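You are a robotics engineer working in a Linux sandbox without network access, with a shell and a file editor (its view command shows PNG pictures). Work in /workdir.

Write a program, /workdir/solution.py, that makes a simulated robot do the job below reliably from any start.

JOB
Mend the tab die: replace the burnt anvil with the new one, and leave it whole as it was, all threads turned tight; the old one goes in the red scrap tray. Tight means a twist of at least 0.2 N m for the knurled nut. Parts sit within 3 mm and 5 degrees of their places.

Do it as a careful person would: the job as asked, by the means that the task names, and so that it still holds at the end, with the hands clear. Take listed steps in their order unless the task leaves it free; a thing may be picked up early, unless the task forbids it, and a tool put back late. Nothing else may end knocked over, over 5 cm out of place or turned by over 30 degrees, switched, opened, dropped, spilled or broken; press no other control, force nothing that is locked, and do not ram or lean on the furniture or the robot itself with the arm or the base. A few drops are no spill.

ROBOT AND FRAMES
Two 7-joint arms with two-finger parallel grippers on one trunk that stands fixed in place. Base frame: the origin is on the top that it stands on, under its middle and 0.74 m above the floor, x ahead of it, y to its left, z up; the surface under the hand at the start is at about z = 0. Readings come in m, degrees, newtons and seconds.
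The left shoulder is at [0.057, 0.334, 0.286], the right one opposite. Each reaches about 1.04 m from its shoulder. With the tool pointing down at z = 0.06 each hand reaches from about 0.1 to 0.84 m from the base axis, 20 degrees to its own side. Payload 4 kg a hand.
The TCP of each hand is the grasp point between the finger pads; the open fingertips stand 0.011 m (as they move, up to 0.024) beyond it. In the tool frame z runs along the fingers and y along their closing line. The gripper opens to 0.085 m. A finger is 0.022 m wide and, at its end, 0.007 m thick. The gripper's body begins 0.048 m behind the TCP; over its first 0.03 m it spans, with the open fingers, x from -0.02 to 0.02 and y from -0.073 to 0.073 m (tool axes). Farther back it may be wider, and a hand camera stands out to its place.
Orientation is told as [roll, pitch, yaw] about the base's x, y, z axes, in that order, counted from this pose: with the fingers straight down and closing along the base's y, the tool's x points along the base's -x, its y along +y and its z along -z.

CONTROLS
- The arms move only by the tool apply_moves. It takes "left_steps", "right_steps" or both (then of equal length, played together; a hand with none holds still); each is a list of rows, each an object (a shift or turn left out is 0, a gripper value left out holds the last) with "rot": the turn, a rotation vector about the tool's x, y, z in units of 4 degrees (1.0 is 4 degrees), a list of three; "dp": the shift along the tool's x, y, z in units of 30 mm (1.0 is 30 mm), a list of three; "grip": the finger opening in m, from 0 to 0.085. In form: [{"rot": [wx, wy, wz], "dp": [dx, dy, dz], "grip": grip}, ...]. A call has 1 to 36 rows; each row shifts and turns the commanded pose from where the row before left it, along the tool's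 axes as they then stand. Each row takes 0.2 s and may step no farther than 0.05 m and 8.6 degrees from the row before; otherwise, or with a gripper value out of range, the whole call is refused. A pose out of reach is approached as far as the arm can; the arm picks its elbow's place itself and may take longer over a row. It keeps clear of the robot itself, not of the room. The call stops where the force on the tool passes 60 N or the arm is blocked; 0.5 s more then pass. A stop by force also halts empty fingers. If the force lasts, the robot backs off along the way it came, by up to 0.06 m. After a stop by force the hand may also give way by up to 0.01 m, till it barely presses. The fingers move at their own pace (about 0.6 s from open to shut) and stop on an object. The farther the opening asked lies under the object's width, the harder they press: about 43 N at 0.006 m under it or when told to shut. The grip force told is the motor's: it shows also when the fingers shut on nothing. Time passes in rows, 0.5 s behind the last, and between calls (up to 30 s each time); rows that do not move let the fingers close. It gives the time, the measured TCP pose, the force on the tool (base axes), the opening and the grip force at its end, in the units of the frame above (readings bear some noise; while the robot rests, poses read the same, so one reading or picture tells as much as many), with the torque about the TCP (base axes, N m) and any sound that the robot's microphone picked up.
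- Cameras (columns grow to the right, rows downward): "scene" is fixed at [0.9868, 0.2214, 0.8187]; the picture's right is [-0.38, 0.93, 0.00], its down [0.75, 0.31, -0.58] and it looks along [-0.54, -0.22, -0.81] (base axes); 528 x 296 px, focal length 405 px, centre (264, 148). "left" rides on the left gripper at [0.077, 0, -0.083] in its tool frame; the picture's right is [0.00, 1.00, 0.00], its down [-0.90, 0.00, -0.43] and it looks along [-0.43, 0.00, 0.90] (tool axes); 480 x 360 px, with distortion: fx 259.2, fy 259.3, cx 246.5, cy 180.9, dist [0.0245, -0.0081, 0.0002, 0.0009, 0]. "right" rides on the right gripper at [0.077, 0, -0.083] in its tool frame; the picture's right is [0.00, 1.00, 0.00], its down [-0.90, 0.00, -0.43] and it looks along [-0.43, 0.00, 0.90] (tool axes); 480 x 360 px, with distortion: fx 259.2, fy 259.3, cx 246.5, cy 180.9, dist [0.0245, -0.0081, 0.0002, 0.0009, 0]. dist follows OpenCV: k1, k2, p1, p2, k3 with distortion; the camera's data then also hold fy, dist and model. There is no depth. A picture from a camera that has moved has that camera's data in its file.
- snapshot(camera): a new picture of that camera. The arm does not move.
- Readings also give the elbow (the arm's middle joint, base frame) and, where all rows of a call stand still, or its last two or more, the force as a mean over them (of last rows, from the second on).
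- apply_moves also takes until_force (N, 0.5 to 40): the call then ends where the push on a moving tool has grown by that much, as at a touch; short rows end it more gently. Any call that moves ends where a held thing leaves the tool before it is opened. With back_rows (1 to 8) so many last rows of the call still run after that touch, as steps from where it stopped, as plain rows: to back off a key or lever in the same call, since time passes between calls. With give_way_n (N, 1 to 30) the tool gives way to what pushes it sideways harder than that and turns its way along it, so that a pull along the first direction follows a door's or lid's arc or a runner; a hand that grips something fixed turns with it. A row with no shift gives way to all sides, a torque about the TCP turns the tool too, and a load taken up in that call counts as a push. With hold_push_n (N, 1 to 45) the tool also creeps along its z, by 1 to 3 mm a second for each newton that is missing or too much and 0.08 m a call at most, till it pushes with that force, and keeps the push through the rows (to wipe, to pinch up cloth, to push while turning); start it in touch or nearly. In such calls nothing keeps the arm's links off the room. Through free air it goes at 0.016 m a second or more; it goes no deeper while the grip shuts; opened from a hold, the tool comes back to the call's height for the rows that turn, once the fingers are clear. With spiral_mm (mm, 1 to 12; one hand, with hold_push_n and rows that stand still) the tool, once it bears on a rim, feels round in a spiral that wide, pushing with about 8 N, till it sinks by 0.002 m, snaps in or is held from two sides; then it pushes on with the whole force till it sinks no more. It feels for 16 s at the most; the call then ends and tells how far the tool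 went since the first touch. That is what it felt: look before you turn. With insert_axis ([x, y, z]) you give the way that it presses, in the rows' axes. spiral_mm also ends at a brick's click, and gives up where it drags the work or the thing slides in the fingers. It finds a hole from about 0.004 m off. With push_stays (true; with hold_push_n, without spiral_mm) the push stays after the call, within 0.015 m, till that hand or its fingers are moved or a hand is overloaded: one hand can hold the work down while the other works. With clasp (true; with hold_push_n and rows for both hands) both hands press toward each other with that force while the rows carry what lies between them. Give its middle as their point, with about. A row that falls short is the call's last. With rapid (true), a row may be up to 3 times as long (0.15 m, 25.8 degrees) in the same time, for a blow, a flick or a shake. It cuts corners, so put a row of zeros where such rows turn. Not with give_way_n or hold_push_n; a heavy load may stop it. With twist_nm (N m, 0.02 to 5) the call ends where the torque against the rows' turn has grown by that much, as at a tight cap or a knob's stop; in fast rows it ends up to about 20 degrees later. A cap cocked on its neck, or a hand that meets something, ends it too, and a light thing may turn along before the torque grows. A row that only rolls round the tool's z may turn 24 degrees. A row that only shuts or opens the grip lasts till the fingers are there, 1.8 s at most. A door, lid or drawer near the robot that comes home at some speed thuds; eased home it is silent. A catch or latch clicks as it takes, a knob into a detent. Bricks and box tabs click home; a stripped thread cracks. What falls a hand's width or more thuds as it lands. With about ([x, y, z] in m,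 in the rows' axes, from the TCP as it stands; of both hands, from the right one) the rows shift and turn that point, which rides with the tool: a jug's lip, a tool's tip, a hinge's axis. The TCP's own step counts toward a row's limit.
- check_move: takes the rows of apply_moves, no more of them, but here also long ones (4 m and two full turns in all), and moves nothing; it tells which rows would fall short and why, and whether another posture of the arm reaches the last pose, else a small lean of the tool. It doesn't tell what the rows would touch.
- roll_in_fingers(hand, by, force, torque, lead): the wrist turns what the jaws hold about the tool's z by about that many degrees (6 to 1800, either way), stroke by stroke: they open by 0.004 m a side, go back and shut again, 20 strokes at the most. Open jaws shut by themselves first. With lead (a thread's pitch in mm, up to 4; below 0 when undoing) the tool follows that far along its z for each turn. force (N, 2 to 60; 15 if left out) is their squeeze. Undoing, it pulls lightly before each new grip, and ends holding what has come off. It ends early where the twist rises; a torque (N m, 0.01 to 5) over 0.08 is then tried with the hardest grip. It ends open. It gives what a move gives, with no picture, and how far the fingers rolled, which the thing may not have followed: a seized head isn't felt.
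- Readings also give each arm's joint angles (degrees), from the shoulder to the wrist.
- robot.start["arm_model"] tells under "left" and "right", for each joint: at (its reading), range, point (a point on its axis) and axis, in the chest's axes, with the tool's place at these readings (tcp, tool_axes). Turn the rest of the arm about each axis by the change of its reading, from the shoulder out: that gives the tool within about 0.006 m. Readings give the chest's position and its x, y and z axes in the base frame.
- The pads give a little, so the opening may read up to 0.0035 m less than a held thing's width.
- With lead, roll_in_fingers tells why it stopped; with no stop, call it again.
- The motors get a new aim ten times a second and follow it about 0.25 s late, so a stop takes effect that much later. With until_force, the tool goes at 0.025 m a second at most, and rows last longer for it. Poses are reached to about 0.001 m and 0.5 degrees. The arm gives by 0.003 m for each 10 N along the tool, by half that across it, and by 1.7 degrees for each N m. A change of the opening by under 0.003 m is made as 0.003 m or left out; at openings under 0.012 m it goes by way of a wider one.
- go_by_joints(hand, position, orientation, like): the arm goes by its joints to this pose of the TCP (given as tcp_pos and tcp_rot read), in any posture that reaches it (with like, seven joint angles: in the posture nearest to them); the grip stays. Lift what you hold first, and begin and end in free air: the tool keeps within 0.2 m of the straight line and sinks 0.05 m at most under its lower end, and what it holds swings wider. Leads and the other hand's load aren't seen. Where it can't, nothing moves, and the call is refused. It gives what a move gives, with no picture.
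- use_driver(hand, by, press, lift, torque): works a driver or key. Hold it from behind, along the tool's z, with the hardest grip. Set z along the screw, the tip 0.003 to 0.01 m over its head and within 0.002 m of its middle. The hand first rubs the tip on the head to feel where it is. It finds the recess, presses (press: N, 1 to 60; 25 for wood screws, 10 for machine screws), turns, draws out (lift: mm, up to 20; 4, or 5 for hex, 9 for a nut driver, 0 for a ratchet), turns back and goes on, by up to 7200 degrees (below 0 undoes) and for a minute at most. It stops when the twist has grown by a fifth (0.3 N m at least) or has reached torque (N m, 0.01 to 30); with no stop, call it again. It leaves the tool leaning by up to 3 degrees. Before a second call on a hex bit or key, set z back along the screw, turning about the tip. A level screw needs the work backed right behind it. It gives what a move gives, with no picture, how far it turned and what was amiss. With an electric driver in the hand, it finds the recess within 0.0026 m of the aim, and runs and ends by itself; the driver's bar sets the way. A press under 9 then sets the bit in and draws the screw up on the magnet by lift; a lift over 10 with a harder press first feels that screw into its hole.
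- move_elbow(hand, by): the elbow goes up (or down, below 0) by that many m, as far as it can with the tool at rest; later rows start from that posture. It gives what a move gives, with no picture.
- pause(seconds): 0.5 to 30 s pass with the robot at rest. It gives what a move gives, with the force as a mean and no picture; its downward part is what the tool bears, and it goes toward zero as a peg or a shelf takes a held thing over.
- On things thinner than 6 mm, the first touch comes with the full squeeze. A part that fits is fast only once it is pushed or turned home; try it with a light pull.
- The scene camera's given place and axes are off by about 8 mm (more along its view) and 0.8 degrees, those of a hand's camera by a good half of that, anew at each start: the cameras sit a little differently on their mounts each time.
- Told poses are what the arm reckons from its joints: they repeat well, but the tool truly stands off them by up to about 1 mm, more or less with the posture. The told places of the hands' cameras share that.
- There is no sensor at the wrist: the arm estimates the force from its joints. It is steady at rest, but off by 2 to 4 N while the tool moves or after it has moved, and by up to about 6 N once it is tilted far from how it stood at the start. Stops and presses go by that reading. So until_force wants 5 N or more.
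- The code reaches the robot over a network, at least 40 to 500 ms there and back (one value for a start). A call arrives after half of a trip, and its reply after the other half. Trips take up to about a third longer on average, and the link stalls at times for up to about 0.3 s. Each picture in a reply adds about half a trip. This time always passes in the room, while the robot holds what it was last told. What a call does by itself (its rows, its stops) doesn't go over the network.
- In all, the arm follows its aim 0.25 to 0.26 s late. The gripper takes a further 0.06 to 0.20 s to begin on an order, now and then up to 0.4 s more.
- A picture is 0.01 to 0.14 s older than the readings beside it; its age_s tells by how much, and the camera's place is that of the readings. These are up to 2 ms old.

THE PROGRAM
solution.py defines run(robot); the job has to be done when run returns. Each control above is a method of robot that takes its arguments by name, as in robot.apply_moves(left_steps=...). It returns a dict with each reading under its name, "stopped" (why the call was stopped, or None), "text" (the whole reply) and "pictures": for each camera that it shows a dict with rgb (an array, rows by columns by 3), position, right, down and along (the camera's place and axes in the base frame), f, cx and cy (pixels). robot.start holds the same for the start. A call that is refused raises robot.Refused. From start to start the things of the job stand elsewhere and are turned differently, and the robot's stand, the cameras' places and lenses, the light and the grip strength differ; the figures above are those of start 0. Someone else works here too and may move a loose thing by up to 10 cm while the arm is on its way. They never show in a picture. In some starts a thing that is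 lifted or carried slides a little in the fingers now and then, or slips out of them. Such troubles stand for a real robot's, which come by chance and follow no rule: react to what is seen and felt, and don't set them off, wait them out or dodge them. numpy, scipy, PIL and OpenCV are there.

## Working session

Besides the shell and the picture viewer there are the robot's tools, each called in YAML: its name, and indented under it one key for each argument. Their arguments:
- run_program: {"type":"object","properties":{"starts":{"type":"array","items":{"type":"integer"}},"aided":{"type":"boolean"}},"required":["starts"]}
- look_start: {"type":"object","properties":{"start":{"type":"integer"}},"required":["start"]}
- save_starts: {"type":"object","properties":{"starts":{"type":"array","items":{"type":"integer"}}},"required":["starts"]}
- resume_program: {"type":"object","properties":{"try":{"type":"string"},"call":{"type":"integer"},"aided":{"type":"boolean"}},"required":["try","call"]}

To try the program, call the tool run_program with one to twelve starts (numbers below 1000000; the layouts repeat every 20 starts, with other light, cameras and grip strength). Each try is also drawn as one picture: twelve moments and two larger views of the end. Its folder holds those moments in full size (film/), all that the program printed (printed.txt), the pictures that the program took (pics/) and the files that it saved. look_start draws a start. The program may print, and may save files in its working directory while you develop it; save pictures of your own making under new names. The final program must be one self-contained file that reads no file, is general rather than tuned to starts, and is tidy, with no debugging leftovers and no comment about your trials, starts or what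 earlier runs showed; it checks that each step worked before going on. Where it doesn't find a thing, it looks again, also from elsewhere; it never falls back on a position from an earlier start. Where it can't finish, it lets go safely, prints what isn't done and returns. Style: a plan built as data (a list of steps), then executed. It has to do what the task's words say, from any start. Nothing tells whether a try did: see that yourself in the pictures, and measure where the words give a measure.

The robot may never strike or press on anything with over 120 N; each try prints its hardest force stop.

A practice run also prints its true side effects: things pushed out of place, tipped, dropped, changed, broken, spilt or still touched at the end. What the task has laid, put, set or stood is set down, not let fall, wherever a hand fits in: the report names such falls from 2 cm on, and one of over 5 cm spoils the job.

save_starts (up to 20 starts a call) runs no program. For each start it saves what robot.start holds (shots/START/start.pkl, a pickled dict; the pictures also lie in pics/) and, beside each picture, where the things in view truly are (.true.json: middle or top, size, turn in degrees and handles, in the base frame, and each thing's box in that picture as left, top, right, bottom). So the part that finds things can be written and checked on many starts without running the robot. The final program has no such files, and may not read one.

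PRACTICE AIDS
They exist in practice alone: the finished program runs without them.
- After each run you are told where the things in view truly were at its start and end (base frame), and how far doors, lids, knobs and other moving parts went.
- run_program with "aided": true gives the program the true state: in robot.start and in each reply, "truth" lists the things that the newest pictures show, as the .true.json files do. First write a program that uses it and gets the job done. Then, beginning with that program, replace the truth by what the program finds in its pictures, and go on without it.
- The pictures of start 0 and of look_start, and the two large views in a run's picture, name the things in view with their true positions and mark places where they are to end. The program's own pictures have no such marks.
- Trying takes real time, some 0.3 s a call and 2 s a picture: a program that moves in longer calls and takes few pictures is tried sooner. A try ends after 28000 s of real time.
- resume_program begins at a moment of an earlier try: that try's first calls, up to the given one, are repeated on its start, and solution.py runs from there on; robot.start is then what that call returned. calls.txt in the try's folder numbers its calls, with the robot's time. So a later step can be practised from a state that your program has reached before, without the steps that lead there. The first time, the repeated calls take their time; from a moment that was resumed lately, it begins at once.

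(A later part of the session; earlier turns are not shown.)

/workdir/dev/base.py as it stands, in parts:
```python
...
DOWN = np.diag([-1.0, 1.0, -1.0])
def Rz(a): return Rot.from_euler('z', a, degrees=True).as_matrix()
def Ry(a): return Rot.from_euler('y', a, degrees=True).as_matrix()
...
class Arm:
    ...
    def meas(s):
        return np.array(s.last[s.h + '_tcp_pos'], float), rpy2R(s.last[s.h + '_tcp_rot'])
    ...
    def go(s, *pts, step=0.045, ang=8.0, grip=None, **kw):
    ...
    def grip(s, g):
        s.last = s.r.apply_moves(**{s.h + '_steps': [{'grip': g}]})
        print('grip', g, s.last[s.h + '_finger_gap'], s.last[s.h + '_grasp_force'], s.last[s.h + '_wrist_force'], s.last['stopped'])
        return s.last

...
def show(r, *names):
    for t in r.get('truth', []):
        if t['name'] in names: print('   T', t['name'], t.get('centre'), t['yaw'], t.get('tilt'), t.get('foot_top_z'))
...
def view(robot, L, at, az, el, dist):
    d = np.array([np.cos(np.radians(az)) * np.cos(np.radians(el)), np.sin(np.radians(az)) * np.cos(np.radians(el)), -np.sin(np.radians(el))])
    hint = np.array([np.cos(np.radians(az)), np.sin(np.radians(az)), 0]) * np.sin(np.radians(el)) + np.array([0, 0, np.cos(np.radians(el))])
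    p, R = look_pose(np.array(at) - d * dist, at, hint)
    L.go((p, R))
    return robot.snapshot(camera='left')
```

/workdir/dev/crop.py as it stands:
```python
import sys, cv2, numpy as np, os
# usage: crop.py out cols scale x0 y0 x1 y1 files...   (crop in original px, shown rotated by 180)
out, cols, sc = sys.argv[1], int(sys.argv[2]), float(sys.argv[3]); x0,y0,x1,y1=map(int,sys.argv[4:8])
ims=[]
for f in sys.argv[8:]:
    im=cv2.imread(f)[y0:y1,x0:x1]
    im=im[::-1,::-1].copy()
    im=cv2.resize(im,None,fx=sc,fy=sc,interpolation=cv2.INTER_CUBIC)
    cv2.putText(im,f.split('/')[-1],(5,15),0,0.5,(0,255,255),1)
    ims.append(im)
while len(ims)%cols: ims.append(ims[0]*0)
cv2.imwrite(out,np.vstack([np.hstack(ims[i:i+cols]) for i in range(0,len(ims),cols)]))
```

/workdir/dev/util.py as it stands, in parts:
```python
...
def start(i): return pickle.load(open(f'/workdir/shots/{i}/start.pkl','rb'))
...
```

View /workdir/v/a.png

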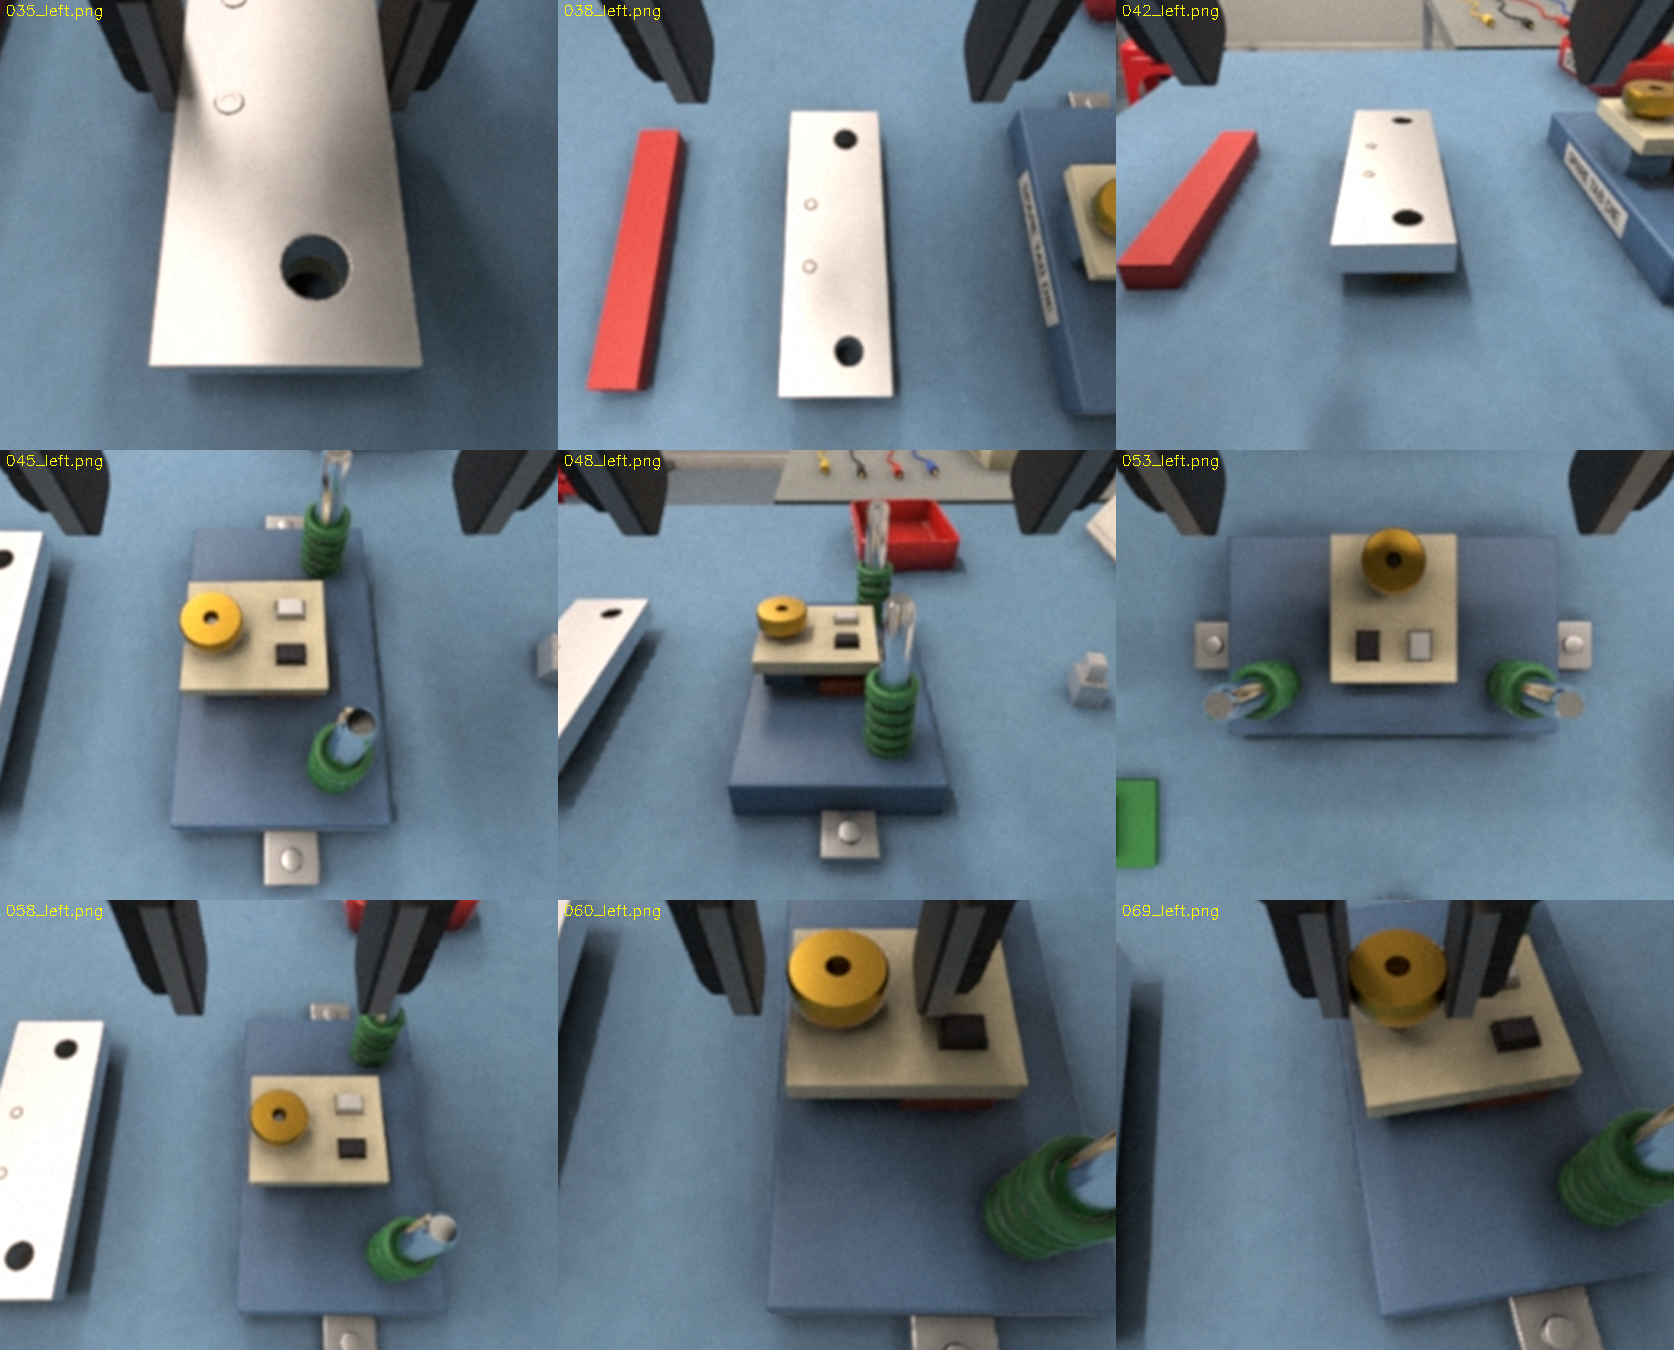

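```bash
cd /workdir; tail -3 runs/007_start6/calls.txt; cat dev/base.py > solution.py; cat >> solution.py <<'EOF'

def run(robot):
    L = Arm(robot, 'left')
    snap = lambda: robot.snapshot(camera='left')
    L.go(([0.5, 0.058, 0.15], None))
    show(snap(), 'knurled nut')
    L.go(([0.38, 0.2, 0.15], DOWN), ([0.38, 0.2, 0.04], DOWN))
    L.go(([0.38, 0.2, 0.015], DOWN), step=0.003, until_force=6)
    show(snap(), 'knurled nut')
    L.grip(0.04)
    L.go(([0.38, 0.2, 0.12], DOWN))
    show(snap(), 'knurled nut')
    L.go(([0.5, 0.041, 0.15], DOWN), grip=0.075)
    snap()
    L.go(([0.5, 0.041, 0.056], DOWN), step=0.015)
    L.grip(0)
    show(snap(), 'keeper plate')
    L.go(([0.5, 0.041, 0.08], DOWN), step=0.003)
    L.go(([0.5, 0.041, 0.15], DOWN))
    show(snap(), 'keeper plate', 'anvil', 'burnt anvil')
    L.go(([0.38, 0.11, 0.15], DOWN), ([0.38, 0.11, 0.035], DOWN))
    L.go(([0.38, 0.11, 0.01], DOWN), step=0.003, until_force=6)
    show(snap(), 'keeper plate')
    L.grip(0.075)
    L.go(([0.38, 0.11, 0.12], DOWN), grip=0.075)
    show(snap(), 'keeper plate')
    L.go(([0.45, 0.06, 0.16], DOWN), grip=0.085)
    c = [0.5, 0.03, 0.035]
    view(robot, L, c, 0, 65, 0.2)
    view(robot, L, c, 90, 65, 0.18)
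    view(robot, L, c, 90, 40, 0.18)
    view(robot, L, c, 90, 90, 0.2)
    view(robot, L, c, 90, 65, 0.2)
    L.go(([0.489, 0.025, 0.14], DOWN), grip=0.026)
    L.go(([0.489, 0.025, 0.066], DOWN), step=0.015)
    snap()
    L.grip(0)
    show(snap(), 'burnt anvil')
    L.go(([0.489, 0.025, 0.085], DOWN), step=0.003)
    L.go(([0.489, 0.025, 0.15], DOWN))
    show(snap(), 'burnt anvil', 'anvil')
    L.go(([0.70, -0.03, 0.15], Ry(-20) @ DOWN), ([0.70, -0.03, 0.06], None))
    L.go(([0.70, -0.03, 0.03], None), step=0.003, until_force=6)
    show(snap(), 'burnt anvil')
    L.grip(0.03)
    L.go(([0.68, -0.03, 0.15], None))
    show(snap(), 'burnt anvil')
    L.go(([0.5, 0.0, 0.16], DOWN), grip=0.085)
    view(robot, L, c, 0, 65, 0.2)
    view(robot, L, c, 90, 65, 0.18)
    view(robot, L, c, 90, 90, 0.2)
    view(robot, L, c, 90, 65, 0.2)
    a = [0.503, -0.114, 0.014]
    L.go(([0.503, -0.114, 0.16], DOWN))
    view(robot, L, a, 0, 65, 0.14)
    view(robot, L, a, -13, 40, 0.14)
    view(robot, L, a, -13, 90, 0.14)
    L.go(([0.503, -0.114, 0.16], DOWN))
EOF
```

```text
52 205.2 s snapshot
53 272.8 s roll_in_fingers
54 273.1 s snapshot
```

resume_program:
  try: "007_start6"
  call: 54
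  aided: true

```text
start 6: the program ran to its end; ended at 363 s after 64 calls; force stops 1, the hardest at 60 N; side effects: none; picture: runs/008_start6/film.png
truly, at the start (base frame, m): new anvil middle [0.503, -0.114, 0.014], turned 77.0 degrees; keeper plate middle [0.5, 0.041, 0.044], turned -180.0 degrees; upper die shoe middle [0.5, 0.013, 0.073], turned -180.0 degrees; knurled nut middle [0.5, 0.058, 0.055], turned -180.0 degrees; stop bar middle [0.5, 0.007, 0.096], turned 180.0 degrees; red scrap tray top [0.715, -0.03, 0.004], turned -177.0 degrees; die leaflet middle [0.54, -0.299, 0.133], turned 174.0 degrees; anvil holder middle [0.35, -0.065, 0.005], turned 180.0 degrees; scrap tray middle [0.715, -0.03, 0.015], turned -177.0 degrees
truly, at the end (base frame, m): anvil middle [0.511, 0.025, 0.038], turned 180.0 degrees; new anvil middle [0.503, -0.114, 0.014], turned 77.0 degrees; keeper plate middle [0.38, 0.109, 0.004], turned 180.0 degrees; upper die shoe middle [0.5, 0.181, 0.013], turned 180.0 degrees; knurled nut middle [0.38, 0.2, 0.007], turned -4.0 degrees; stop bar middle [0.5, 0.28, 0.007], turned 180.0 degrees; burnt anvil middle [0.489, 0.025, 0.038], turned 180.0 degrees; red scrap tray top [0.715, -0.03, 0.004], turned -177.0 degrees; anvil holder middle [0.35, -0.065, 0.005], turned 180.0 degrees; die leaflet middle [0.54, -0.299, 0.133], turned 174.0 degrees; scrap tray middle [0.715, -0.03, 0.015], turned -177.0 degrees
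0.14 ] err [-33.9   9.2 -10.7] ang [ 17.9 -14.4 -76.3] F [-2.5, -3.4, -0.1] M [0.47, -0.31, 0.21] gap 0.026 
go [0.489 0.025 0.066] err [-7.8 14.7 -5.3] ang [ 17.8 -14.5 -76.2] F [-1.5, -4.1, 0.2] M [0.21, -0.15, 0.1] gap 0.026 
grip 0 0.0 35.6 [-0.5, -3.4, 0.5] stopped in row 1 (left hand): the force on the tool passed its limit at 60 N (the readings are from after the stop); the commanded pose is now the measured one
go [0.489 0.025 0.085] err [-20.9  13.9  -3.6] ang [ 17.3 -14.3 -76.3] F [0.3, -2.5, -0.2] M [0.31, 0.0, 0.07] gap 0.0 
go [0.489 0.025 0.15 ] err [-43.5   8.8  -7.8] ang [ 17.5 -14.  -76.5] F [-2.8, -2.5, 1.4] M [0.48, -0.4, 0.11] gap 0.0 
   T anvil [0.511, 0.025, 0.038] 180.0 0 [0.024, 0.052]
   T burnt anvil [0.489, 0.025, 0.038] 180.0 0 [0.024, 0.052]
go [ 0.7  -0.03  0.06] err [-257.7 -111.4   66.6] ang [ 20.4 -10.7 -75.6] F [-0.2, -3.0, -0.5] M [0.34, -0.16, 0.31] gap 0.0 
go [ 0.7  -0.03  0.03] err [-248.2 -107.2   68.9] ang [ 20.3 -10.7 -75.6] F [-0.4, -4.8, -0.5] M [0.64, -0.15, 0.52] gap 0.0 
grip 0.03 0.03 0.1 [0.9, -3.4, -0.9] None
go [ 0.68 -0.03  0.15] err [-246.  -106.6   -5. ] ang [ 19.7 -10.6 -75.6] F [0.6, -4.6, -1.3] M [0.59, -0.07, 0.24] gap 0.03 
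go [0.5  0.   0.16] err [-86.   43.   15.8] ang [ 19.8 -11.1 -75.9] F [1.0, -2.4, 0.0] M [0.3, -0.01, 0.23] gap 0.0853 
go [0.4918 0.03   0.1327] err [-42.8  31.3  28.2] ang [ 19.8 -10.6 -75.5] F [-0.7, -1.4, -0.2] M [0.11, -0.23, 0.17] gap 0.0853 
go [0.5    0.0303 0.1145] err [-42.3  24.3  30.1] ang [ 20.2 -11.1 -76. ] F [-1.0, -4.0, -0.4] M [0.8, -0.25, 0.22] gap 0.0853 
go [0.5    0.0639 0.127 ] err [-16.9  -3.2  41. ] ang [ 20.  -10.8 -75.7] F [-0.5, -1.2, -1.0] M [0.13, 0.0, 0.01] gap 0.0853 
go [0.5    0.0218 0.1327] err [-56.9  29.1  25.6] ang [ 20.1 -11.1 -75.6] F [0.0, -4.2, -1.5] M [0.48, 0.02, 0.14] gap 0.0853 
go [ 0.503 -0.114  0.16 ] err [-137.1  144.8  -15. ] ang [ 14.7 -15.8 -39.1] F [1.1, -3.0, -0.8] M [0.39, 0.07, 0.24] gap 0.0853 
go [ 0.5202 -0.114   0.0573] err [-108.   148.8   -6.2] ang [ 14.7 -15.4 -39. ] F [-1.8, -2.9, -0.3] M [0.42, -0.32, 0.02] gap 0.0853 
go [ 0.5003 -0.1134  0.0605] err [-103.8  160.6   -9. ] ang [ 14.9 -15.5 -39.1] F [-0.1, -3.7, -1.5] M [0.2, -0.22, 0.41] gap 0.0853 
go [ 0.536  -0.1216  0.046 ] err [-119.2  147.5   -0.2] ang [ 12.  -21.1 -39.3] F [-12.1, 4.5, 5.7] M [-0.18, -0.98, 0.11] gap 0.0853 
go [ 0.503 -0.114  0.16 ] err [-144.   155.4  -19.4] ang [ 11.9 -19.5 -40.3] F [-0.9, -1.3, -1.4] M [0.11, -0.24, -0.02] gap 0.0853
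```

```bash
cd /workdir; cut -c1-170 runs/008_start6/printed.txt | sed 's/ M \[[^]]*\]//; s/ ang \[[^]]*\]//' | grep -v 'gap 0.085' | head -48; f=($(ls runs/008_start6/pics/*left.png)); echo ${f[@]} | sed 's/runs.008_start6.pics.//g'
```

```text
go [0.5   0.058 0.15 ] err [ 0.2 -0.3  0.7] F [1.1, -2.1, -0.1] gap 0.026 
   T knurled nut [0.5, 0.058, 0.13] -13.0 1 [0.123, 0.137]
go [0.38 0.2  0.04] err [ 0.1 -0.3 -0.8] F [-2.2, -2.1, 0.2] gap 0.026 
go [0.38  0.2   0.015] err [ 0.4  0.2 12.6] F [-0.9, -1.1, 0.0] gap 0.026 stopped in row 7 (left hand): the force on the tool c
   T knurled nut [0.38, 0.2, 0.007] -4.0 0 [0.0, 0.014]
grip 0.04 0.0396 0.2 [-0.7, -1.6, -0.5] None
go [0.38 0.2  0.12] err [-0.6 -0.1 -0.1] F [0.2, -3.2, -0.7] gap 0.0396 
   T knurled nut [0.38, 0.2, 0.007] -4.0 0 [0.0, 0.014]
go [0.5   0.041 0.15 ] err [ 0.1 -1.2 -0.4] F [0.9, -2.0, 0.2] gap 0.0756 
go [0.5   0.041 0.056] err [ 0.6  0.4 -0.7] F [-0.4, -2.7, 0.2] gap 0.0756 
grip 0 0.0608 44.7 [0.9, -1.2, -0.1] None
   T keeper plate [0.5, 0.041, 0.044] 180.0 0 [0.04, 0.048]
go [0.5   0.041 0.08 ] err [ 0.4 -0.2  0.1] F [0.3, -2.4, -1.3] gap 0.0608 
go [0.5   0.041 0.15 ] err [-0.2 -0.1  0.8] F [0.6, -2.2, -0.5] gap 0.0608 
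   T anvil [0.511, 0.025, 0.038] 180.0 0 [0.024, 0.052]
   T keeper plate [0.5, 0.041, 0.138] 180.0 0 [0.134, 0.142]
   T burnt anvil [0.489, 0.025, 0.038] 180.0 0 [0.024, 0.052]
go [0.38  0.11  0.035] err [ 0.5 -0.2 -0.4] F [-0.8, -1.3, -1.1] gap 0.0608 
go [0.38 0.11 0.01] err [ 0.5 -0.4  9. ] F [-0.2, -2.5, 1.7] gap 0.0608 stopped in row 8 (left hand): the force on the tool chan
   T keeper plate [0.38, 0.109, 0.007] 180.0 0 [0.003, 0.011]
grip 0.075 0.0752 0.1 [0.1, -2.8, 1.3] None
go [0.38 0.11 0.12] err [-1.1  0.   0.1] F [0.6, -2.0, 0.3] gap 0.0756 
   T keeper plate [0.38, 0.109, 0.004] 180.0 0 [0.0, 0.008]
go [0.489 0.025 0.14 ] err [-33.9   9.2 -10.7] F [-2.5, -3.4, -0.1] gap 0.026 
go [0.489 0.025 0.066] err [-7.8 14.7 -5.3] F [-1.5, -4.1, 0.2] gap 0.026 
grip 0 0.0 35.6 [-0.5, -3.4, 0.5] stopped in row 1 (left hand): the force on the tool passed its limit at 60 N (the readings are from after the stop); the commanded pose 
go [0.489 0.025 0.085] err [-20.9  13.9  -3.6] F [0.3, -2.5, -0.2] gap 0.0 
go [0.489 0.025 0.15 ] err [-43.5   8.8  -7.8] F [-2.8, -2.5, 1.4] gap 0.0 
   T anvil [0.511, 0.025, 0.038] 180.0 0 [0.024, 0.052]
   T burnt anvil [0.489, 0.025, 0.038] 180.0 0 [0.024, 0.052]
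go [ 0.7  -0.03  0.06] err [-257.7 -111.4   66.6] F [-0.2, -3.0, -0.5] gap 0.0 
go [ 0.7  -0.03  0.03] err [-248.2 -107.2   68.9] F [-0.4, -4.8, -0.5] gap 0.0 
grip 0.03 0.03 0.1 [0.9, -3.4, -0.9] None
go [ 0.68 -0.03  0.15] err [-246.  -106.6   -5. ] F [0.6, -4.6, -1.3] gap 0.03 
071_left.png 073_left.png 076_left.png 079_left.png 081_left.png 085_left.png 088_left.png 091_left.png 094_left.png 098_left.png 100_left.png 102_left.png 104_left.png 106_left.png 109_left.png 112_left.png 115_left.png 118_left.png 121_left.png 125_left.png 127_left.png 129_left.png 131_left.png 134_left.png 136_left.png 139_left.png
```

```bash
cd /workdir; cut -c1-200 runs/008_start6/printed.txt | sed 's/ M \[[^]]*\]//' | sed -n 22,31p; cd runs/008_start6/pics; python3 ../../../dev/crop.py ../../../v/a.png 3 1.8 90 40 400 290 079_left.png 081_left.png 088_left.png 094_left.png 098_left.png 100_left.png
```

```text
go [0.38 0.11 0.12] err [-1.1  0.   0.1] ang [-0.1 -0.2 -0.1] F [0.6, -2.0, 0.3] gap 0.0756 
   T keeper plate [0.38, 0.109, 0.004] 180.0 0 [0.0, 0.008]
go [0.45 0.06 0.16] err [-0.5 -0.6 -0.4] ang [0.2 0.1 0.4] F [1.8, -1.9, -1.7] gap 0.0853 
go [0.4918 0.03   0.1327] err [ 0.1 -0.1 -1.1] ang [0.2 0.3 0.4] F [0.5, -1.5, 0.9] gap 0.0853 
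go [0.5    0.0303 0.1145] err [-6.8 -0.5 14.4] ang [  0.2   0.2 -76.9] F [0.2, -1.6, -0.7] gap 0.0853 
go [ 0.5    -0.0034  0.1072] err [-36.7  26.7  16.2] ang [ -2.3   1.9 -77. ] F [-0.2, -2.8, -1.5] gap 0.0853 
go [0.5    0.0639 0.127 ] err [ -2.6 -31.3   4.1] ang [ 18.3 -14.4 -76. ] F [-0.3, -1.9, -1.2] gap 0.0853 
go [0.5    0.0218 0.1327] err [-42.5   1.8 -11.2] ang [ 17.8 -14.6 -76.2] F [-1.9, -1.3, -1.0] gap 0.0853 
go [0.489 0.025 0.14 ] err [-33.9   9.2 -10.7] ang [ 17.9 -14.4 -76.3] F [-2.5, -3.4, -0.1] gap 0.026 
go [0.489 0.025 0.066] err [-7.8 14.7 -5.3] ang [ 17.8 -14.5 -76.2] F [-1.5, -4.1, 0.2] gap 0.026 
```

View /workdir/v/a.png

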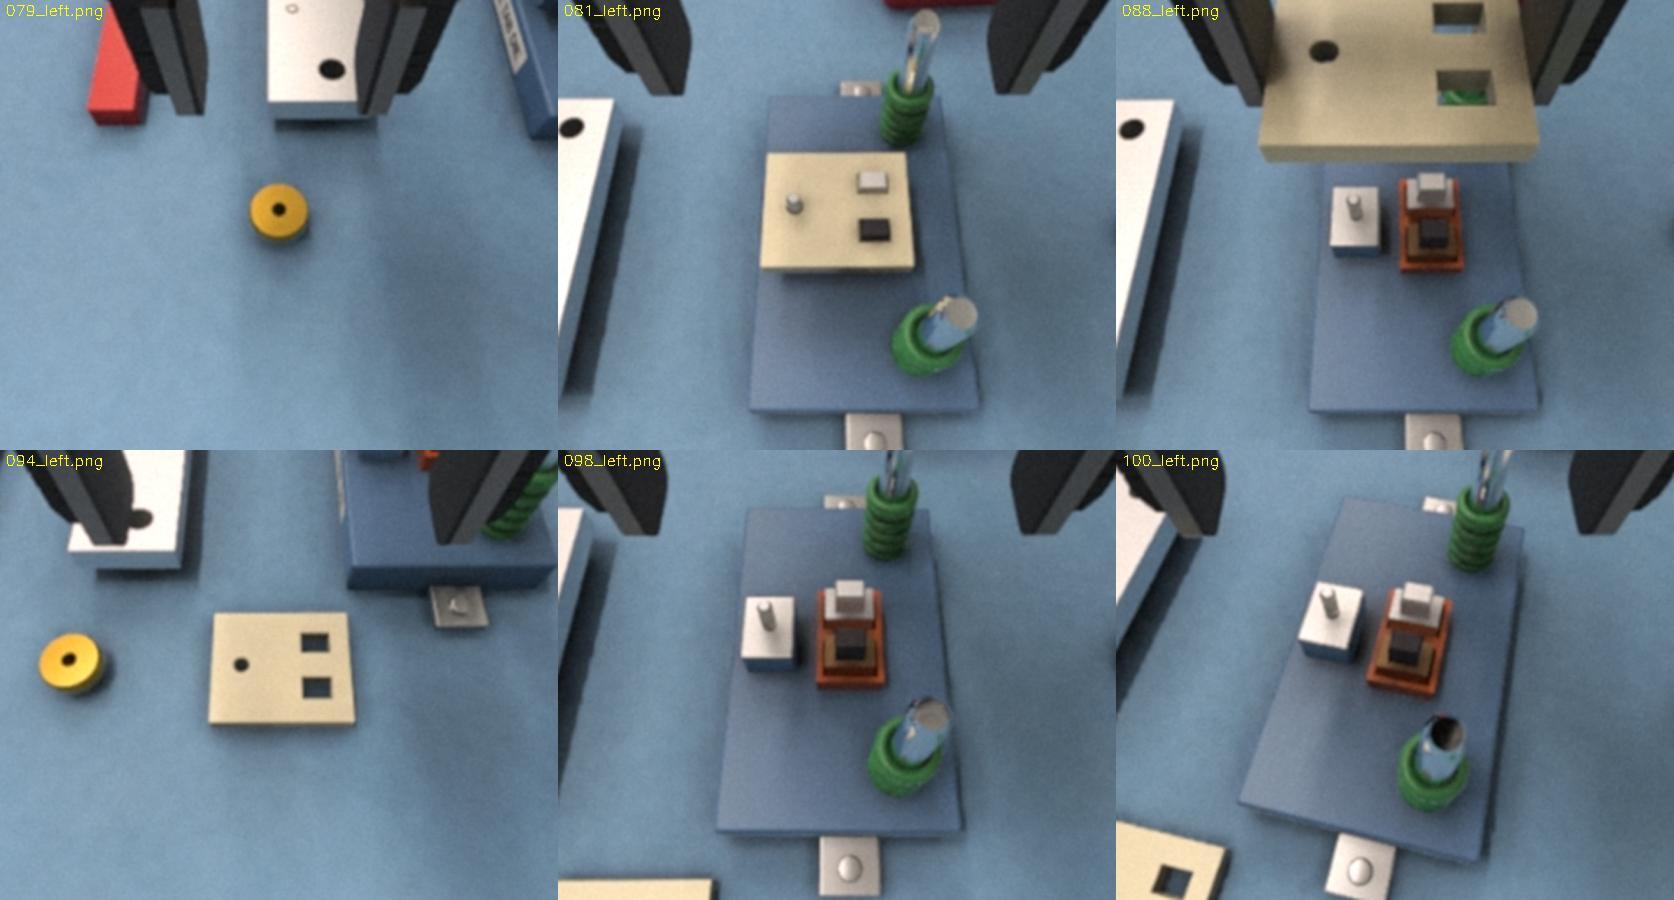

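```bash
cd /workdir; sed -n 78,86p runs/008_start6/calls.txt; cat dev/base.py > solution.py; cat >> solution.py <<'EOF'

def run(robot):
    L = Arm(robot, 'left')
    print(robot.start['text'])
    L.last = robot.pause(seconds=0.5); L.p, L.R = L.meas()
    print(L.last['text'])
    rows, p, R = L.rows([([0.5, 0.0303, 0.1145], Rz(90) @ DOWN)])
    r = robot.check_move(left_steps=rows)
    print(r)
    L.go(([0.5, 0.0303, 0.1145], Rz(90) @ DOWN))
    print(L.last['text'])
EOF
```

```text
78 305.3 s apply_moves
79 305.6 s snapshot
80 307.5 s apply_moves
81 307.8 s snapshot
82 309.6 s apply_moves
83 309.8 s snapshot
84 311.6 s apply_moves
85 311.9 s snapshot
86 313.7 s apply_moves
```

resume_program:
  try: "008_start6"
  call: 81
  aided: true

```text
start 6: the program ran to its end; ended at 311 s after 3 calls; force stops 0; side effects: none; picture: runs/009_start6/film.png
truly, at the start (base frame, m): new anvil middle [0.503, -0.114, 0.014], turned 77.0 degrees; keeper plate middle [0.5, 0.041, 0.044], turned -180.0 degrees; upper die shoe middle [0.5, 0.013, 0.073], turned -180.0 degrees; knurled nut middle [0.5, 0.058, 0.055], turned -180.0 degrees; stop bar middle [0.5, 0.007, 0.096], turned 180.0 degrees; red scrap tray top [0.715, -0.03, 0.004], turned -177.0 degrees; die leaflet middle [0.54, -0.299, 0.133], turned 174.0 degrees; anvil holder middle [0.35, -0.065, 0.005], turned 180.0 degrees; scrap tray middle [0.715, -0.03, 0.015], turned -177.0 degrees
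truly, at the end (base frame, m): anvil middle [0.511, 0.025, 0.038], turned 180.0 degrees; new anvil middle [0.503, -0.114, 0.014], turned 77.0 degrees; keeper plate middle [0.38, 0.109, 0.004], turned 180.0 degrees; upper die shoe middle [0.5, 0.181, 0.013], turned 180.0 degrees; knurled nut middle [0.38, 0.2, 0.007], turned -4.0 degrees; stop bar middle [0.5, 0.28, 0.007], turned 180.0 degrees; burnt anvil middle [0.489, 0.025, 0.038], turned 180.0 degrees; red scrap tray top [0.715, -0.03, 0.004], turned -177.0 degrees; anvil holder middle [0.35, -0.065, 0.005], turned 180.0 degrees; scrap tray middle [0.715, -0.03, 0.015], turned -177.0 degrees; die leaflet middle [0.54, -0.299, 0.133], turned 174.0 degrees
, 'size': [0.014, 0.02, 0.028], 'yaw': 180.0, 'tilt': 0, 'foot_top_z': [0.024, 0.052]}, {'name': 'new anvil', 'centre': [0.503, -0.114, 0.014], 'size': [0.014, 0.02, 0.028], 'yaw': 77.0, 'tilt': 0, 'foot_top_z': [0.0, 0.028]}, {'name': 'keeper plate', 'centre': [0.38, 0.109, 0.004], 'size': [0.052, 0.061, 0.008], 'yaw': 180.0, 'tilt': 0, 'foot_top_z': [0.0, 0.008]}, {'name': 'upper die shoe', 'centre': [0.5, 0.181, 0.013], 'size': [0.144, 0.048, 0.026], 'yaw': 180.0, 'tilt': 0, 'foot_top_z': [0.0, 0.026]}, {'name': 'knurled nut', 'centre': [0.38, 0.2, 0.007], 'size': [0.026, 0.026, 0.014], 'yaw': -4.0, 'tilt': 0, 'foot_top_z': [0.0, 0.014]}, {'name': 'stop bar', 'centre': [0.5, 0.28, 0.007], 'size': [0.136, 0.022, 0.014], 'yaw': 180.0, 'tilt': 0, 'foot_top_z': [0.0, 0.014]}, {'name': 'burnt anvil', 'centre': [0.489, 0.025, 0.038], 'size': [0.014, 0.02, 0.028], 'yaw': 180.0, 'tilt': 0, 'foot_top_z': [0.024, 0.052]}, {'name': 'red scrap tray', 'top': [0.715, -0.03, 0.004], 'size': [0.104, 0.079], 'yaw': -177.0}, {'name': 'anvil holder', 'centre': [0.35, -0.065, 0.005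], 'size': [0.06, 0.044, 0.01], 'yaw': 180.0, 'tilt': 0, 'foot_top_z': [0.0, 0.01]}, {'name': 'scrap tray', 'centre': [0.715, -0.03, 0.015], 'size': [0.11, 0.085, 0.03], 'yaw': -177.0, 'tilt': 0, 'foot_top_z': [0.0, 0.03]}, {'name': 'die leaflet', 'centre': [0.54, -0.299, 0.133], 'size': [0.42, 0.193, 0.265], 'yaw': 174.0, 'tilt': 0, 'foot_top_z': [0.0, 0.265]}], 'pictures': {}}
go [0.5    0.0303 0.1145] err [-6.7 -0.8 14.7] ang [ -0.3   0.5 -76.9] F [0.1, -1.7, -0.8] M [0.31, -0.05, 0.04] gap 0.0853 
time: 310.5
left_tcp_pos: [0.4933, 0.0295, 0.1292]
left_tcp_rot: [0.2, 0.5, 13.1]
left_wrist_force: [0.1, -1.7, -0.8]
left_moment: [0.31, -0.05, 0.04]
left_finger_gap: 0.0853
left_grasp_force: 0.1
left_joint angles: [69.9, 84.2, 112.5, 85.5, -85.3, 113.2, -175.3]
left_elbow: [0.217, -0.0589, 0.3231]
left hand out of reach, approached as far as the arm can: row 1 (row 1: joint 7 at its end (1 is at the shoulder); short by 0.002 m and 8.0 degrees)
right_tcp_pos: [0.4434, -0.1204, 0.2982]
right_tcp_rot: [0.0, -0.1, 0.1]
right_wrist_force: [-0.6, 0.6, -0.8]
right_moment: [-0.04, -0.04, -0.12]
right_finger_gap: 0.0853
right_grasp_force: 0.0
right_joint angles: [2.4, 22.7, -38.5, 85.0, 14.3, 77.2, 138.2]
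right_elbow: [0.2192, -0.3301, 0.676]
left joints allow a turn about the tool's z of: [350.0, 0.0]
chest position: [0.0002, 0.0001, 0.2857]
chest axes: [[1.0, 0.0, 0.0], [0.0, 1.0, 0.0], [0.0, 0.0, 1.0]]
```

```bash
cd /workdir; cut -c1-400 runs/009_start6/printed.txt | grep -v '^right_[wmfg]\|^chest' | head -60
```

```text
taken
time: 309.2
left_tcp_pos: [0.4933, 0.0295, 0.1292]
left_tcp_rot: [0.2, 0.5, 13.1]
left_wrist_force: [0.3, -1.7, -0.6]
left_mean force: [0.24, -1.67, -0.68]
left_moment: [0.31, -0.03, 0.04]
left_finger_gap: 0.0853
left_grasp_force: 0.0
left_joint angles: [69.9, 84.2, 112.5, 85.5, -85.3, 113.2, -175.3]
left_elbow: [0.217, -0.0589, 0.3231]
right_tcp_pos: [0.4434, -0.1204, 0.2982]
right_tcp_rot: [0.0, -0.1, 0.1]
right_joint angles: [2.4, 22.7, -38.5, 85.0, 14.3, 77.2, 138.2]
right_elbow: [0.2192, -0.3301, 0.676]
{'stopped': None, 'text': 'left hand would fall short: row 1, 2, 3, 4, 5, 6, 7, 8, 9, 10 (row 1: joint 7 at its end (1 is at the shoulder); short by 0.002 m and 8.0 degrees; another posture of the arm reaches the last pose)', 'left hand would fall short': 'row 1, 2, 3, 4, 5, 6, 7, 8, 9, 10 (row 1: joint 7 at its end (1 is at the shoulder); short by 0.002 m and 8.0 degrees; another posture of the a
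go [0.5    0.0303 0.1145] err [-6.7 -0.8 14.7] ang [ -0.3   0.5 -76.9] F [0.1, -1.7, -0.8] M [0.31, -0.05, 0.04] gap 0.0853 
time: 310.5
left_tcp_pos: [0.4933, 0.0295, 0.1292]
left_tcp_rot: [0.2, 0.5, 13.1]
left_wrist_force: [0.1, -1.7, -0.8]
left_moment: [0.31, -0.05, 0.04]
left_finger_gap: 0.0853
left_grasp_force: 0.1
left_joint angles: [69.9, 84.2, 112.5, 85.5, -85.3, 113.2, -175.3]
left_elbow: [0.217, -0.0589, 0.3231]
left hand out of reach, approached as far as the arm can: row 1 (row 1: joint 7 at its end (1 is at the shoulder); short by 0.002 m and 8.0 degrees)
right_tcp_pos: [0.4434, -0.1204, 0.2982]
right_tcp_rot: [0.0, -0.1, 0.1]
right_joint angles: [2.4, 22.7, -38.5, 85.0, 14.3, 77.2, 138.2]
right_elbow: [0.2192, -0.3301, 0.676]
left joints allow a turn about the tool's z of: [350.0, 0.0]
```

```bash
cd /workdir; ls runs dev; ls runs/007_start6/film; cat dev/base.py | sed -n 12,50p
```

```text
dev:
base.py
crop.py
mont.py
util.py

runs:
002_start0
003_start0
004_start0
005_start0
006_start0
006_start6
007_start6
008_start6
009_start6
00_0s.png
01_5s.png
02_17s.png
03_22s.png
04_28s.png
05_41s.png
06_50s.png
07_62s.png
08_68s.png
09_134s.png
10_273s.png
11_273s.png
class Arm:
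    def __init__(s, robot, hand):
        s.r = robot; s.h = hand; s.last = robot.start
        s.p, s.R = s.meas()
    def meas(s):
        return np.array(s.last[s.h + '_tcp_pos'], float), rpy2R(s.last[s.h + '_tcp_rot'])
    def rows(s, pts, step=0.045, ang=8.0):
        p, R = s.p, s.R; out = []
        for q, Q in pts:
            q = np.array(q, float)
            Q = R if Q is None else Q
            w = Rot.from_matrix(R.T @ Q).as_rotvec()
            n = max(1, int(math.ceil(max(np.linalg.norm(q - p) / step, np.degrees(np.linalg.norm(w)) / ang))))
            d = (q - p) / n; dR = Rot.from_rotvec(w / n).as_matrix()
            for i in range(n):
                out.append({'dp': list(map(float, R.T @ d / 0.03)), 'rot': list(map(float, np.degrees(w / n) / 4))})
                R = R @ dR
            p = q
        return out, p, R
    def go(s, *pts, step=0.045, ang=8.0, grip=None, **kw):
        rows, p, R = s.rows(pts, step, ang)
        if grip is not None: rows[0]['grip'] = grip
        for i in range(0, len(rows), 36):
            s.last = s.r.apply_moves(**{s.h + '_steps': rows[i:i + 36]}, **kw)
            if s.last['stopped']: break
        mp, mR = s.meas()
        s.p, s.R = (mp, mR) if s.last['stopped'] else (p, R)
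        print('go', np.round(p, 4), 'err', np.round((mp - p) * 1000, 1), 'ang', np.round(np.degrees(Rot.from_matrix(mR @ R.T).as_rotvec()), 1), 'F', s.last[s.h + '_wrist_force'], 'M', s.last[s.h + '_moment'], 'gap', s.last[s.h + '_finger_gap'], s.last['stopped'] or '')
        return s.last
    def grip(s, g):
        s.last = s.r.apply_moves(**{s.h + '_steps': [{'grip': g}]})
        print('grip', g, s.last[s.h + '_finger_gap'], s.last[s.h + '_grasp_force'], s.last[s.h + '_wrist_force'], s.last['stopped'])
        return s.last

CAM_P = np.array([0.077, 0, -0.083])
CAM_R = np.array([[0, 1, 0], [-0.903, 0, -0.4297], [-0.4297, 0, 0.903]]).T
def look_pose(eye, at, down_hint):
    z = np.array(at, float) - eye; z /= np.linalg.norm(z)
    x = np.cross(down_hint, z); x /= np.linalg.norm(x)
```

View /workdir/runs/007_start6/film.png

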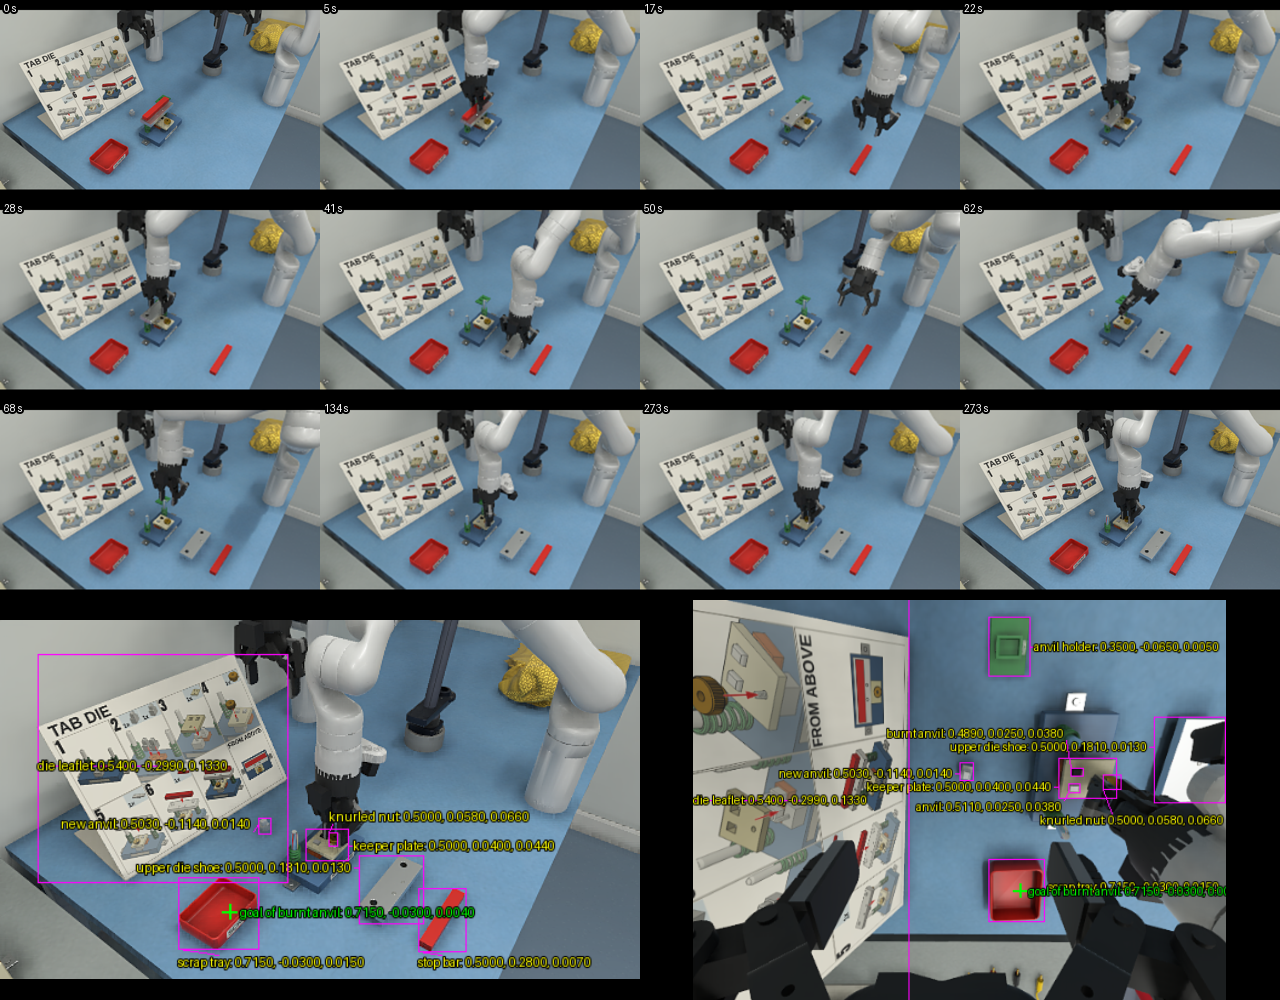

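```bash
cd /workdir; cat > dev/base2.py <<'EOF'
import math, time, json, pickle
import numpy as np, cv2
from scipy.spatial.transform import Rotation as Rot

DOWN = np.diag([-1.0, 1.0, -1.0])
def Rz(a): return Rot.from_euler('z', a, degrees=True).as_matrix()
def Ry(a): return Rot.from_euler('y', a, degrees=True).as_matrix()
def Rx(a): return Rot.from_euler('x', a, degrees=True).as_matrix()
def rpy2R(r): return Rot.from_euler('xyz', r, degrees=True).as_matrix() @ DOWN
def split(R):
    q = Rot.from_matrix(R @ DOWN).as_quat()
    yaw = math.degrees(2 * math.atan2(q[2], q[3]))
    return yaw, Rot.from_matrix(R @ DOWN @ Rz(-yaw)).as_rotvec()
def join(yaw, lean): return Rot.from_rotvec(lean).as_matrix() @ Rz(yaw) @ DOWN

class Arm:
    def __init__(s, robot, hand):
        s.r = robot; s.h = hand; s.last = robot.start; s.n = 0; s.log = []
        if hand + '_tcp_pos' not in s.last: s.last = robot.pause(seconds=0.5)
        s.sync()
    def meas(s):
        return np.array(s.last[s.h + '_tcp_pos'], float), rpy2R(s.last[s.h + '_tcp_rot'])
    def sync(s): s.p, s.R = s.meas()
    def az(s, p): return math.degrees(math.atan2(p[1] - 0.334, p[0] - 0.057))
    def rows(s, pts, step=0.045, ang=8.0):
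        p, R = s.p, s.R; out = []
        y0, l0 = split(R)
        if s.h == 'left':
            c = s.az(p) + 180 - s.last['left_joint angles'][6]
            y0 = c + (y0 - c + 180) % 360 - 180
        for q, Q in pts:
            q = np.array(q, float); Q = R if Q is None else Q
            y1, l1 = split(Q)
            d = (y1 - y0 + 180) % 360 - 180
            y1 = y0 + d if abs(d) < 20 or s.h != 'left' else s.az(q) + (y1 - s.az(q)) % 360
            turn = math.hypot(y1 - y0, np.degrees(np.linalg.norm(l1 - l0))) * 1.05
            pure = np.linalg.norm(q - p) < 1e-3 and np.linalg.norm(l1 - l0) < 1e-3
            n = max(1, int(math.ceil(max(np.linalg.norm(q - p) / step, turn / ang))))
            p0 = p
            for i in range(1, n + 1):
                pn = p0 + (q - p0) * i / n; Rn = join(y0 + (y1 - y0) * i / n, l0 + (l1 - l0) * i / n)
                out.append({'dp': list(map(float, R.T @ (pn - p) / 0.03)), 'rot': list(map(float, np.degrees(Rot.from_matrix(R.T @ Rn).as_rotvec()) / 4))})
                p, R = pn, Rn
            y0, l0 = y1, l1
        return out, p, R
    def go(s, *pts, step=0.045, ang=8.0, grip=None, quiet=False, **kw):
        rows, p, R = s.rows(pts, step, ang)
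        if grip is not None: rows[0]['grip'] = grip
        for i in range(0, len(rows), 36):
            s.last = s.r.apply_moves(**{s.h + '_steps': rows[i:i + 36]}, **kw)
            if s.last['stopped']: break
        mp, mR = s.meas()
        short = [l for l in s.last['text'].split('\n') if 'out of reach' in l]
        if s.last['stopped'] and 'line' in s.last['stopped']:
            u = (p - s.p) / np.linalg.norm(p - s.p); s.p = s.p + u * (u @ (mp - s.p)); s.R = R
        elif s.last['stopped'] or short or 'hold_push_n' in kw: s.sync()
        else: s.p, s.R = p, R
        if not quiet or short or s.last['stopped']:
            print('go', np.round(p, 4), 'err', np.round((mp - p) * 1000, 1), 'ang', np.round(np.degrees(Rot.from_matrix(mR @ R.T).as_rotvec()), 1), 'F', s.last[s.h + '_wrist_force'], 'gap', s.last[s.h + '_finger_gap'], (s.last['stopped'] or '')[:75], *short)
        return s.last
    def grip(s, g):
        s.last = s.r.apply_moves(**{s.h + '_steps': [{'grip': g}]})
        if g == 0 or s.last['stopped']: print('grip', g, s.last[s.h + '_finger_gap'], s.last[s.h + '_grasp_force'], s.last[s.h + '_wrist_force'], s.last['stopped'])
        return s.last
    def snap(s, tag, *names):
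        r = s.r.snapshot(camera=s.h)
        s.log.append(dict(tag=tag, pic=r['pictures'][s.h], truth=r.get('truth'), tcp=s.meas(), gap=s.last[s.h + '_finger_gap']))
        show(r, *names)
        return r
    def save(s): pickle.dump(s.log, open('log.pkl', 'wb'))

def show(r, *names):
    for t in r.get('truth', []):
        if t['name'] in names: print('   T', t['name'], t.get('centre'), t['yaw'], t.get('tilt'))
def extra(r):
    print('   >>', ' | '.join(l for l in r['text'].split('\n') if not l.startswith(('right', 'chest', 'left_elbow', 'left joints', 'left_mean'))).replace('left_', ''))
EOF
cat dev/base2.py > solution.py; cat >> solution.py <<'EOF'

def run(robot):
    try: main(robot)
    finally: L.save()
def main(robot):
    global L
    L = Arm(robot, 'left'); Rr = Arm(robot, 'right')
    T = {t['name']: t for t in robot.start['truth']}
    yaw = T['knurled nut']['yaw'] + 180; D = Rz(yaw); o = np.array(T['knurled nut']['centre']) - D @ [0, 0.033, 0.055]
    P = lambda x, y, z: o + D @ [x, y, z]
    H = lambda a=180, t=0: D @ Rz(a) @ Ry(t) @ DOWN
    Rr.go((Rr.p + [0, 0, 0.5 - Rr.p[2]], None)); print(Rr.last['right_joint angles'], Rr.last['right_elbow'])
    r = robot.go_by_joints(hand='right', position=[0.36, -0.28, 0.5], orientation=[0, 0, -60], like=[10, 10, 0, 70, 0, 100, 100]); print(r['right_joint angles'], r['right_elbow'], r['stopped'])
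    L.go((P(0.0, 0, 0.3), H())); L.snap('survey'); print(L.last['left_joint angles'], L.last['left_elbow'])
    for a, z in ((90, 0.17), (135, 0.22), (180, 0.17), (225, 0.22), (270, 0.17)):
        L.go((P(0, 0, z), H(a)), quiet=True); L.snap('calib')
    def take(name, x, y, z, w, lift):
        L.go((P(x, y, 0.15), H()), grip=w, quiet=True); L.snap('over ' + name)
        L.go((P(x, y, z), H()), step=0.015); L.snap('at ' + name)
        L.grip(0); L.snap('grip ' + name)
        L.go((P(x, y, z + lift), H()), step=0.004); L.go((P(x, y, 0.16), H()), quiet=True); L.snap('held ' + name, name)
    def park(name, x, y, z, w):
        L.go((P(x, y, 0.16), H()), (P(x, y, z + 0.01), H()), quiet=True)
        L.go((P(x, y, z - 0.005), H()), step=0.002, until_force=8); L.snap('down ' + name, name)
        L.grip(w); L.go((P(x, y, 0.1), H()), quiet=True); L.snap('parked ' + name, name)
    take('stop bar', 0, -0.018, 0.1125, 0.04, 0.016); park('stop bar', 0, 0.25, 0.0235 + 0.003, 0.04)
    take('upper die shoe', 0, -0.012, 0.094, 0.065, 0.045); park('upper die shoe', 0, 0.155, 0.034, 0.065)
    L.go((P(0, 0.033, 0.15), H()), grip=0.04, quiet=True); L.snap('over nut')
    L.go((P(0, 0.033, 0.0745), H()), step=0.015); L.snap('at nut')
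    z = 0.0745
    for k in range(14):
        L.go((P(0, 0.033, z), H(L.az(o) - yaw + 65)), ang=8, quiet=True)
        L.last = robot.roll_in_fingers(hand='left', by=-230, force=30, lead=-1.0); extra(L.last); L.sync()
        z += 230 / 360 * 0.001
        if L.last['left_finger_gap'] < 0.028: break
    L.snap('off nut', 'knurled nut')
EOF
```

```text
(no output)
```

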